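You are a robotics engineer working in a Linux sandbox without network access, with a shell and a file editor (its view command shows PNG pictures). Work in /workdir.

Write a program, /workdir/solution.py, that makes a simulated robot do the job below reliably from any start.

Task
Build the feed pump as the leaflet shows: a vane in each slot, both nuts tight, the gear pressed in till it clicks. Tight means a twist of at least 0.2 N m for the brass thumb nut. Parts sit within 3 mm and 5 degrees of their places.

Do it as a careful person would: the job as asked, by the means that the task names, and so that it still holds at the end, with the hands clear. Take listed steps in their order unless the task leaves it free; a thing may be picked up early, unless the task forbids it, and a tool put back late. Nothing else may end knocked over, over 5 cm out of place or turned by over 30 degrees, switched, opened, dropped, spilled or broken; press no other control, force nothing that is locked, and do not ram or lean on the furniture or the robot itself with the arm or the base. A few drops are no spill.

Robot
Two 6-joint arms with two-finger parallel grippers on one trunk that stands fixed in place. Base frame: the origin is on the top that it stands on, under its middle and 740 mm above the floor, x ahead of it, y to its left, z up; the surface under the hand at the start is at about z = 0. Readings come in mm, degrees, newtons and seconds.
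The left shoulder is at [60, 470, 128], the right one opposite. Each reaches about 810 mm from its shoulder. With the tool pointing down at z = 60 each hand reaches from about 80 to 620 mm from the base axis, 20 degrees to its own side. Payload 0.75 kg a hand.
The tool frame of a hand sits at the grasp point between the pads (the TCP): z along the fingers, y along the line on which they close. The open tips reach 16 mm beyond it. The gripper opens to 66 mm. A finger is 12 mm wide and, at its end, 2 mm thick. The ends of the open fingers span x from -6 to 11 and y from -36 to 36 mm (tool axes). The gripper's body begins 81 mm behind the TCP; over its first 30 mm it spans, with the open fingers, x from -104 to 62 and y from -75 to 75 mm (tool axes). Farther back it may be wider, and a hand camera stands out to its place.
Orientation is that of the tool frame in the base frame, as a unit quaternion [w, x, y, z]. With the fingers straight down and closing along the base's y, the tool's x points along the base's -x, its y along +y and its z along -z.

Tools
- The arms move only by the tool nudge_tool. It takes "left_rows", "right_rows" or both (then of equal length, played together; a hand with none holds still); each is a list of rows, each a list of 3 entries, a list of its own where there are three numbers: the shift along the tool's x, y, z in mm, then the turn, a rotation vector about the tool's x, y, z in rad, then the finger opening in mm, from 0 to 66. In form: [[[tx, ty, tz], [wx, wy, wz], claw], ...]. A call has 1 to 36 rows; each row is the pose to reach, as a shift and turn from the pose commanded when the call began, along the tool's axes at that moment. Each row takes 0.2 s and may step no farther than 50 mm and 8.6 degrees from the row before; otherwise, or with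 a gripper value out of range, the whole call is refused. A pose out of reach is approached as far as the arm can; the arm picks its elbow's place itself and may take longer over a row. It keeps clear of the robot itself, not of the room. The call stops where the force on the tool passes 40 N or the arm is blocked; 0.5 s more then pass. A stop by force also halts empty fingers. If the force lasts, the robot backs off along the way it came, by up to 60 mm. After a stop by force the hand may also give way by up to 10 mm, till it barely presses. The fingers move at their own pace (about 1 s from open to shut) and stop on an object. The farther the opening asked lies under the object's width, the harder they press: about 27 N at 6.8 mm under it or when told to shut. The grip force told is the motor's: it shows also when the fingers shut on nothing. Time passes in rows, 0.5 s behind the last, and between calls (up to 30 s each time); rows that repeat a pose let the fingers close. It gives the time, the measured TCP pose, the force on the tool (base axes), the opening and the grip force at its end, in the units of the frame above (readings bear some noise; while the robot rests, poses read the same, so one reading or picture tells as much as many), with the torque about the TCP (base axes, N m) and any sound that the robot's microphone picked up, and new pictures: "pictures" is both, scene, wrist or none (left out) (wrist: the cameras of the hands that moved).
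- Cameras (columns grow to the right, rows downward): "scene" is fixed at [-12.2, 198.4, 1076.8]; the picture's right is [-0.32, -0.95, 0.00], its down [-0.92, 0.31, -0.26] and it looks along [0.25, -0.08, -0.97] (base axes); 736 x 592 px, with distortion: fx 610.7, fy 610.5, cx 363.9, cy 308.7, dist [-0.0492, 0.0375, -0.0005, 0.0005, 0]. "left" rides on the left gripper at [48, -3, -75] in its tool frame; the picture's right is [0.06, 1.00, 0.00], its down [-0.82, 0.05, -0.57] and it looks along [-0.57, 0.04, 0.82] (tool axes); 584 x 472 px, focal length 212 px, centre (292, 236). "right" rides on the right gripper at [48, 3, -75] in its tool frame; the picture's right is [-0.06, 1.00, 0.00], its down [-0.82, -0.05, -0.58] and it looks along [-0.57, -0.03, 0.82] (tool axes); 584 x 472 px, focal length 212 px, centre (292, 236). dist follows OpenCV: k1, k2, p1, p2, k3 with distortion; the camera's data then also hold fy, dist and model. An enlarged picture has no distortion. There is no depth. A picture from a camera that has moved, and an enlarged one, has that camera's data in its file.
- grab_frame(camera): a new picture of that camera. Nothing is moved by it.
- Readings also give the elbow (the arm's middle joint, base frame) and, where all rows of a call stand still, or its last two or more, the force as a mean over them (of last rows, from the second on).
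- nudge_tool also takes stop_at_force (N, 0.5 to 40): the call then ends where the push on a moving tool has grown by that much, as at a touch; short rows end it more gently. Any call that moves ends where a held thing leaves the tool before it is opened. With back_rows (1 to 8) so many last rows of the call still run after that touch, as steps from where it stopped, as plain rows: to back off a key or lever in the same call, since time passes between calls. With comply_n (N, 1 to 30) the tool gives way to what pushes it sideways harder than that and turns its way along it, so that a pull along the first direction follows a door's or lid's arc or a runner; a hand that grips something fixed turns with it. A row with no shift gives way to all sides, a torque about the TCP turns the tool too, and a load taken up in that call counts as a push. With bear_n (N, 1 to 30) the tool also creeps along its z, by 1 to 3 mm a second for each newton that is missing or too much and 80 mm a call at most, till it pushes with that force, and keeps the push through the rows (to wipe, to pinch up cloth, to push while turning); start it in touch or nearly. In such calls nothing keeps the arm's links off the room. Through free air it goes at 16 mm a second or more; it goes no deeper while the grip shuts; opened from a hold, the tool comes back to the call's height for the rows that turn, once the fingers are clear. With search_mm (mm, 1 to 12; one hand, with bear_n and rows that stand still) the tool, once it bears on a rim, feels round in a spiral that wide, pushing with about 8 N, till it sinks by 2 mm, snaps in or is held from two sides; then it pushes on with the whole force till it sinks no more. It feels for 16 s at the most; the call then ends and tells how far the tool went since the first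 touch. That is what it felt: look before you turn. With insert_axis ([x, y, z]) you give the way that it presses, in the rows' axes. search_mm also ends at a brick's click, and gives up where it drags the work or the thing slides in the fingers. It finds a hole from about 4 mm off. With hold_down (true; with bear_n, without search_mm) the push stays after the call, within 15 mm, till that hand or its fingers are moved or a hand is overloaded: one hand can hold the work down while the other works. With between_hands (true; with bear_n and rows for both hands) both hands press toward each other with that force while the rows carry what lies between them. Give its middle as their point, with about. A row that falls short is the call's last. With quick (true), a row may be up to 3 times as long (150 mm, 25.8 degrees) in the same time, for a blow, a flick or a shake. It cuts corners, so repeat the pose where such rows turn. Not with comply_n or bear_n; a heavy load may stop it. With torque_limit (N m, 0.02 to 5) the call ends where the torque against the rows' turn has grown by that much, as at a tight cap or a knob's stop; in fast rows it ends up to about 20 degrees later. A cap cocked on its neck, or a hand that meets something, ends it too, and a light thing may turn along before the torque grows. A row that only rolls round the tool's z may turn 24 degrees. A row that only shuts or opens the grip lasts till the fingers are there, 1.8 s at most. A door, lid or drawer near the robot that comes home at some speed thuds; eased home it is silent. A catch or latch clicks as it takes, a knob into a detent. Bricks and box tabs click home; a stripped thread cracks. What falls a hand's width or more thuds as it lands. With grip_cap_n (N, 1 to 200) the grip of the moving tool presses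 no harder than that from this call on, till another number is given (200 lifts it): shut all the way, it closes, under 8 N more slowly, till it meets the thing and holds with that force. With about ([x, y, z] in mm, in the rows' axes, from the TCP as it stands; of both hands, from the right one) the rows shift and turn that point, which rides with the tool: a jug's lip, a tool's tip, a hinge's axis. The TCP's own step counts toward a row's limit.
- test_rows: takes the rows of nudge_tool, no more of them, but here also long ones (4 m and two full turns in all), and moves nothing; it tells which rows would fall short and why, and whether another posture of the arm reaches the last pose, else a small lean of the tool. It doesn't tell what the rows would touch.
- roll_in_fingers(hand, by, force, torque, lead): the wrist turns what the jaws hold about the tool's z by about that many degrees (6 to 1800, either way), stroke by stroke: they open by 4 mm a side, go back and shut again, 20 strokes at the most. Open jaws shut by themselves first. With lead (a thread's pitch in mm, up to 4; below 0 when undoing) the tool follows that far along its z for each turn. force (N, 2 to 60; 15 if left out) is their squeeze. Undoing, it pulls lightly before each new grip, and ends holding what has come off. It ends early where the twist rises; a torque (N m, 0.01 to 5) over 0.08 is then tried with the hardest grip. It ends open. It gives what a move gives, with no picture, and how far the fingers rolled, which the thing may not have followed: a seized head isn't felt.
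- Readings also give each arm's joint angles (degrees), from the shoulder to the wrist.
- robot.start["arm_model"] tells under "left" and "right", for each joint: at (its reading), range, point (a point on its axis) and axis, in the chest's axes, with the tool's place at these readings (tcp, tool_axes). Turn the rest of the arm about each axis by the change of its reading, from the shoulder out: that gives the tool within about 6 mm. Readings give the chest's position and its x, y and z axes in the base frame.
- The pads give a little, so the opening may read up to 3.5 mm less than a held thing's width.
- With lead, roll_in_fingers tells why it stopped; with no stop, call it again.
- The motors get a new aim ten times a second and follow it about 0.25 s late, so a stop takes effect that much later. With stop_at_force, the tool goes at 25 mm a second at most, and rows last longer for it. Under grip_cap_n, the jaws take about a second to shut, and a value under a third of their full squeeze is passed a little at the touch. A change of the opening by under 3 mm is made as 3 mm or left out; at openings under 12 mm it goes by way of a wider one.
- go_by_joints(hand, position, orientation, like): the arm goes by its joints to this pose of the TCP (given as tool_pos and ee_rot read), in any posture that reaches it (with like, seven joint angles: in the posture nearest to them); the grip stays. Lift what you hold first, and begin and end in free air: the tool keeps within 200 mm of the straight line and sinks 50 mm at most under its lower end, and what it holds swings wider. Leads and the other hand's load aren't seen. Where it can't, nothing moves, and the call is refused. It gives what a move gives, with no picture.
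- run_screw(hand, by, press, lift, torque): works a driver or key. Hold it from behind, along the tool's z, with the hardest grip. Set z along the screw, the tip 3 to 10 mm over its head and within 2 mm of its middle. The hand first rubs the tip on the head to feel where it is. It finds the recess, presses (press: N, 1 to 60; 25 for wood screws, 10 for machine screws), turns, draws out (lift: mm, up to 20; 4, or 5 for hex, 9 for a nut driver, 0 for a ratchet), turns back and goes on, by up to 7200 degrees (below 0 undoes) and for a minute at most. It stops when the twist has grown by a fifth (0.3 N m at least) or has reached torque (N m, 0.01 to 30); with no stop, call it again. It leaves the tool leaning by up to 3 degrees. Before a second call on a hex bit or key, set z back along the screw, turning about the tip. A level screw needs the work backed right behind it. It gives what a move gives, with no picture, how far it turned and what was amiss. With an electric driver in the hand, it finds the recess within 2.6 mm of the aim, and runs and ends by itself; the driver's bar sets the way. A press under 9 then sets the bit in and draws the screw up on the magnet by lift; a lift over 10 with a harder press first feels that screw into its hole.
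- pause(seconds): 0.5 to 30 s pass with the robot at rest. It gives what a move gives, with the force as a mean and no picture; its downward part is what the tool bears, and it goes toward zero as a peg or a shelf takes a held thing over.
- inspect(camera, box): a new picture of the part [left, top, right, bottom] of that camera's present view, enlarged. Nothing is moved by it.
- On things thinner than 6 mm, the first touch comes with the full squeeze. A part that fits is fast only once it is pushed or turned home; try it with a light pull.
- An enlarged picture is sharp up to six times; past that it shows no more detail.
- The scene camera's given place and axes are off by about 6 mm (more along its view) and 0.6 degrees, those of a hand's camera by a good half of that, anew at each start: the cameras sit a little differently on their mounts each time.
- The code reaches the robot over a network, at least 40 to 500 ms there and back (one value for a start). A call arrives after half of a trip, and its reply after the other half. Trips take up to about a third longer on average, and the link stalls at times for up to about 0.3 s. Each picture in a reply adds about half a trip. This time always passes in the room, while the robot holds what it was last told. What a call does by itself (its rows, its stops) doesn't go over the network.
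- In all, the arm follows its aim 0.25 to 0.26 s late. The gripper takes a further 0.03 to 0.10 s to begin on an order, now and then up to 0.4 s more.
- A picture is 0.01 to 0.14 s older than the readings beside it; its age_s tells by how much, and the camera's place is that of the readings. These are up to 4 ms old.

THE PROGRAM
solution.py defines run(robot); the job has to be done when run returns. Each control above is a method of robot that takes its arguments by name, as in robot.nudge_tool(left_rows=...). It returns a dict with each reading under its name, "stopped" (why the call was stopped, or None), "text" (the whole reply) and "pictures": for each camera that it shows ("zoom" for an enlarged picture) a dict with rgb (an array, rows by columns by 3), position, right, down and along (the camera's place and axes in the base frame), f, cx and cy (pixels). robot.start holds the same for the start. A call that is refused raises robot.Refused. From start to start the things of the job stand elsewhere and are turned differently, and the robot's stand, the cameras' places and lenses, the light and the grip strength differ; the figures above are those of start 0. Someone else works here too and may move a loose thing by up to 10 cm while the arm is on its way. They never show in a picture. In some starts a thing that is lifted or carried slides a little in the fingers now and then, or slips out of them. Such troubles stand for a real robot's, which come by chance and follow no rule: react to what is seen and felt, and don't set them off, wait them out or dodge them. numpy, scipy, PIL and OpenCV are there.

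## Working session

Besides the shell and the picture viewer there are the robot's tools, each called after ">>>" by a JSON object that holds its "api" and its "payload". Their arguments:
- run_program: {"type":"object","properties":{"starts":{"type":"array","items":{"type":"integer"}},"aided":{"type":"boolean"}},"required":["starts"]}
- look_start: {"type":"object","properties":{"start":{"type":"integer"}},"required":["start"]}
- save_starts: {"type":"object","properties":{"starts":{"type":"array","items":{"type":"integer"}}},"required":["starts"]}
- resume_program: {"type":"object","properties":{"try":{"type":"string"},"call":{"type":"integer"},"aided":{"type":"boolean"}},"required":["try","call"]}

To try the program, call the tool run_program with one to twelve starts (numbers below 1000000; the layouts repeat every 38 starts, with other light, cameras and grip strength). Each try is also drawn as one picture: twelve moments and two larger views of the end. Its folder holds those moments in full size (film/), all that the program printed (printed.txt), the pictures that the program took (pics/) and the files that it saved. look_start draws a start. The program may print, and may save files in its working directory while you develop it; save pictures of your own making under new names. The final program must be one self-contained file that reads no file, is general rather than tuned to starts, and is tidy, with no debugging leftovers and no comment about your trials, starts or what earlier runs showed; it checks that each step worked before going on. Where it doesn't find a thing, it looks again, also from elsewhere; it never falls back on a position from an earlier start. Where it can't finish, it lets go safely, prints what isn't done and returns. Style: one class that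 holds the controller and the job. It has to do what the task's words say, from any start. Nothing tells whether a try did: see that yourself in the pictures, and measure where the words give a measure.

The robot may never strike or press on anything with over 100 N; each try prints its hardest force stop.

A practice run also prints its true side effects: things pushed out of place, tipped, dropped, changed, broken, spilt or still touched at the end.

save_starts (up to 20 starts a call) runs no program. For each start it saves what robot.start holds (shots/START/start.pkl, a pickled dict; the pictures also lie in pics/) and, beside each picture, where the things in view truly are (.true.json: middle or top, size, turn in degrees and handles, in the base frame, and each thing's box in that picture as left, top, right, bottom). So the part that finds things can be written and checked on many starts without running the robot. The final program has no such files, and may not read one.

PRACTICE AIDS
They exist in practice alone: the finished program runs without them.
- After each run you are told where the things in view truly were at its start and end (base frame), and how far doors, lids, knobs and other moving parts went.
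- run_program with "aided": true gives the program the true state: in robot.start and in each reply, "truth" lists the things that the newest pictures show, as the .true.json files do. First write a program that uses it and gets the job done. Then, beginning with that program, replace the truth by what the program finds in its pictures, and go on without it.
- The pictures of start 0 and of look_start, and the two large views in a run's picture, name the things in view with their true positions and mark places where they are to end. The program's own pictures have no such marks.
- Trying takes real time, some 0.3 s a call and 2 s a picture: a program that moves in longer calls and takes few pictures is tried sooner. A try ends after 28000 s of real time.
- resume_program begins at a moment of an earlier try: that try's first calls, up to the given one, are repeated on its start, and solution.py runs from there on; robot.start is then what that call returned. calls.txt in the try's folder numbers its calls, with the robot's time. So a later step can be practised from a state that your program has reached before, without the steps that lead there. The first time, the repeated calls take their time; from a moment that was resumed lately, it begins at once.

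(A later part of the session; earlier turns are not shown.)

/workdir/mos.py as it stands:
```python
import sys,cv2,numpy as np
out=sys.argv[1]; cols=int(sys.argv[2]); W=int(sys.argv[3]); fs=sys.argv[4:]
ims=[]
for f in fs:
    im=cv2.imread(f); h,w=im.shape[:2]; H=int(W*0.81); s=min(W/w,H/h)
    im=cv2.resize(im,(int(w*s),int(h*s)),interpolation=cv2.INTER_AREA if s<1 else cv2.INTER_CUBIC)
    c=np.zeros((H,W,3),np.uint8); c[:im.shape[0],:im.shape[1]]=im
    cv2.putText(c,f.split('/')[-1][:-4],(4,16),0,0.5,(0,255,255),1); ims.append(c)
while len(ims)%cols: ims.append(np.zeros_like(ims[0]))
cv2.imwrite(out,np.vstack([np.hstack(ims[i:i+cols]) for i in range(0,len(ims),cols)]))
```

```bash
cd /workdir; cut -c1-210 runs/027_start48/log.txt
```

```text
[1 t0 r1] mount left True [ 0.01  2.44  3.36 -0.09 -0.14 -0.06]
[2 t0 r2] mount right True [ 3.39 -0.49 -1.98  0.31  0.27 -0.35]
[7 t11 r8] finds l #1 []
[7 t11 r8] finds l #2 []
[9 t16 r10] finds l #3 []
[9 t16 r11] finds l #4 ['nut 0.54 a0.81', 'nut 0.56 a0.90']
[10 t16 r12]   ident nut -> None #5 ['rotor 0.19', 'nut 0.38', 'gear 0.37'] seen 1.00 [211. 136.   4.]
[11 t16 r12]   ident nut -> nut #6 ['rotor 0.18', 'nut 0.69', 'gear 0.46'] seen 0.90 [212. 116.   1.]
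[11 t16 r12]   enter nut True new [ 0.    0.    0.96 -0.61 -0.89 -0.  ]
[13 t22 r15] finds l #7 ['cover 0.68 a1.00']
[14 t22 r16]   ident cover -> cover #8 ['plate 0.55', 'liner 0.55', 'cover 0.77'] seen 1.00 [ 69. 181.  -1.]
[14 t22 r16]   enter cover True new [ 0.    0.   -1.29  1.2  -1.75  0.02]
[14 t22 r16] finds l #9 []
[16 t27 r19] finds l #10 ['block 0.80 a0.99', 'rotor 0.76 a0.91']
[17 t27 r19]   ident block -> block #11 ['block 0.80'] seen 0.77 [287. -35.  -1.]
[17 t27 r19]   enter block True new [ 0.    0.   -0.71 -0.99  0.15 -0.  ]
[18 t27 r20]   ident rotor -> rotor #12 ['rotor 0.77', 'nut 0.17', 'gear 0.18'] seen 1.00 [125. -34.   0.]
[18 t27 r20]   enter rotor True new [ 0.    0.    0.35 -0.69 -0.86  0.  ]
[18 t27 r20] finds l #13 ['vane~0 0.79 a1.00', 'vane~1 0.49 a1.00', 'vane~0 0.43 a1.00']
[19 t27 r21]   ident vane -> vane #14 ['vane 0.81', 'vane~0 0.61', 'vane~1 0.47'] seen 1.00 [399. -53.   2.]
[19 t27 r21]   enter vane True new [ 0.    0.    1.51 -0.74 -1.51 -0.  ]
[20 t27 r22]   ident vane -> vane #15 ['vane 0.80', 'vane~0 0.59', 'vane~1 0.46'] seen 1.00 [398. -53.   1.]
[20 t27 r22]   enter vane True old [-0.68  0.48  1.29 -0.6  -1.36 -0.01]
[21 t27 r23]   ident vane -> vane #16 ['vane 0.68', 'vane~0 0.55', 'vane~1 0.59'] seen 1.00 [ 209. -150.  -31.]
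[21 t27 r23]   enter vane True new [  0.     0.   -30.68   1.59   0.62  -0.  ]
[23 t34 r25] sight l block True #17 score 0.68 seen 0.71 inn [-1.31 -4.51 -0.48 -0.34  0.15  0.06] at [286.  -32.8  -0.  105.7]
[23 t34 r25] finds l #18 ['liner 0.71 a0.99', 'plate 0.66 a0.94']
[24 t34 r26]   ident liner -> liner #19 ['plate 0.53', 'liner 0.62', 'cover 0.59'] seen 0.78 [295. 168.  -0.]
[24 t34 r26]   enter liner True new [ 0.    0.   -0.48  0.18 -3.03  0.03]
[25 t34 r27]   ident plate -> plate #20 ['plate 0.70', 'liner 0.42', 'cover 0.60'] seen 1.00 [400. 171.  15.]
[25 t34 r27]   enter plate True new [ 0.    0.    2.59 -0.18 -0.15  0.  ]
[25 t34 r27] finds l #21 ['gear 0.76 a0.77', 'gear 0.59 a0.75']
[26 t34 r28]   ident gear -> gear #22 ['rotor 0.15', 'nut 0.14', 'gear 0.64'] seen 1.00 [413.  52.   5.]
[26 t34 r28]   enter gear True new [ 0.    0.    5.18  0.4   0.6  -0.  ]
[27 t34 r28]   ident gear -> None #23 ['rotor 0.15', 'nut 0.25', 'gear 0.25'] seen 1.00 [405.  72.  -0.]
[29 t41 r31] finds l #24 []
[31 t45 r32] finds l #25 []
[34 t52 r36] finds r #26 ['vane 0.88 a1.00', 'nut 0.71 a0.99', 'vane~1 0.46 a1.00', 'nut 0.42 a0.67']
[35 t52 r37]   ident vane -> vane #27 ['vane 0.86', 'vane~0 0.51', 'vane~1 0.29'] seen 1.00 [ 171. -266.   -4.]
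[35 t52 r37]   enter vane True new [ 0.    0.   -4.27 -0.14 -1.33  0.  ]
[36 t52 r37]   ident nut -> None #28 ['rotor 0.13', 'nut 0.59', 'gear 0.27'] seen 1.00 [ 274. -415.    7.]
[37 t52 r38]   ident vane -> vane #29 ['vane 0.85', 'vane~0 0.56', 'vane~1 0.23'] seen 1.00 [ 161. -266.   -1.]
[37 t52 r38]   enter vane True old [-0.42  0.15 -0.83 -0.12 -0.07 -0.02]
[38 t52 r39]   ident nut -> None #30 ['rotor 0.16', 'nut 0.16', 'gear 0.16'] seen 1.00 [ 294. -325.   -1.]
[40 t58 r41] finds r #31 []
[42 t62 r43] sight r block True #32 score 0.77 seen 0.97 inn [ 4.23 -1.19 -1.01  0.49  0.37 -1.68] at [286.5 -33.5  -0.  105.8]
[42 t62 r43] finds r #33 []
[44 t66 r46] sight r block True #34 score 0.76 seen 1.00 inn [-3.28  1.01 -1.86  0.04  0.3  -0.13] at [286.  -31.2  -0.  105.7]
[44 t66 r46] finds r #35 ['vane 0.86 a0.97', 'nut 0.47 a0.65']
[45 t66 r47]   ident vane -> vane #36 ['vane 0.86', 'vane~0 0.49', 'vane~1 0.24'] seen 1.00 [ 421. -233.    1.]
[45 t66 r47]   enter vane True new [ 0.    0.    0.6   0.41  0.15 -0.  ]
[46 t66 r48]   ident nut -> None #37 ['rotor 0.21', 'nut 0.40', 'gear 0.27'] seen 1.00 [410.  37.   6.]
[48 t72 r50] finds r #38 []
[48 t72 r50] RESULT layout 10 err 2.5 3.7 POSE vane [206.0, -134.0, 10.0] 47 tilt 0; MISS nut [281.0, -415.0, 8.0] 537
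[48 t72 r50] CHECKPOINT survey
```

```bash
cd /workdir; R=runs/027_start48; python mos.py /tmp/m.png 4 480 $R/f006* $R/f008* $R/f014* $R/f016* $R/f019* $R/f020* $R/f022* $R/f028* $R/f013* $R/f026* $R/f011* $R/map.png
```

```text
(no output)
```

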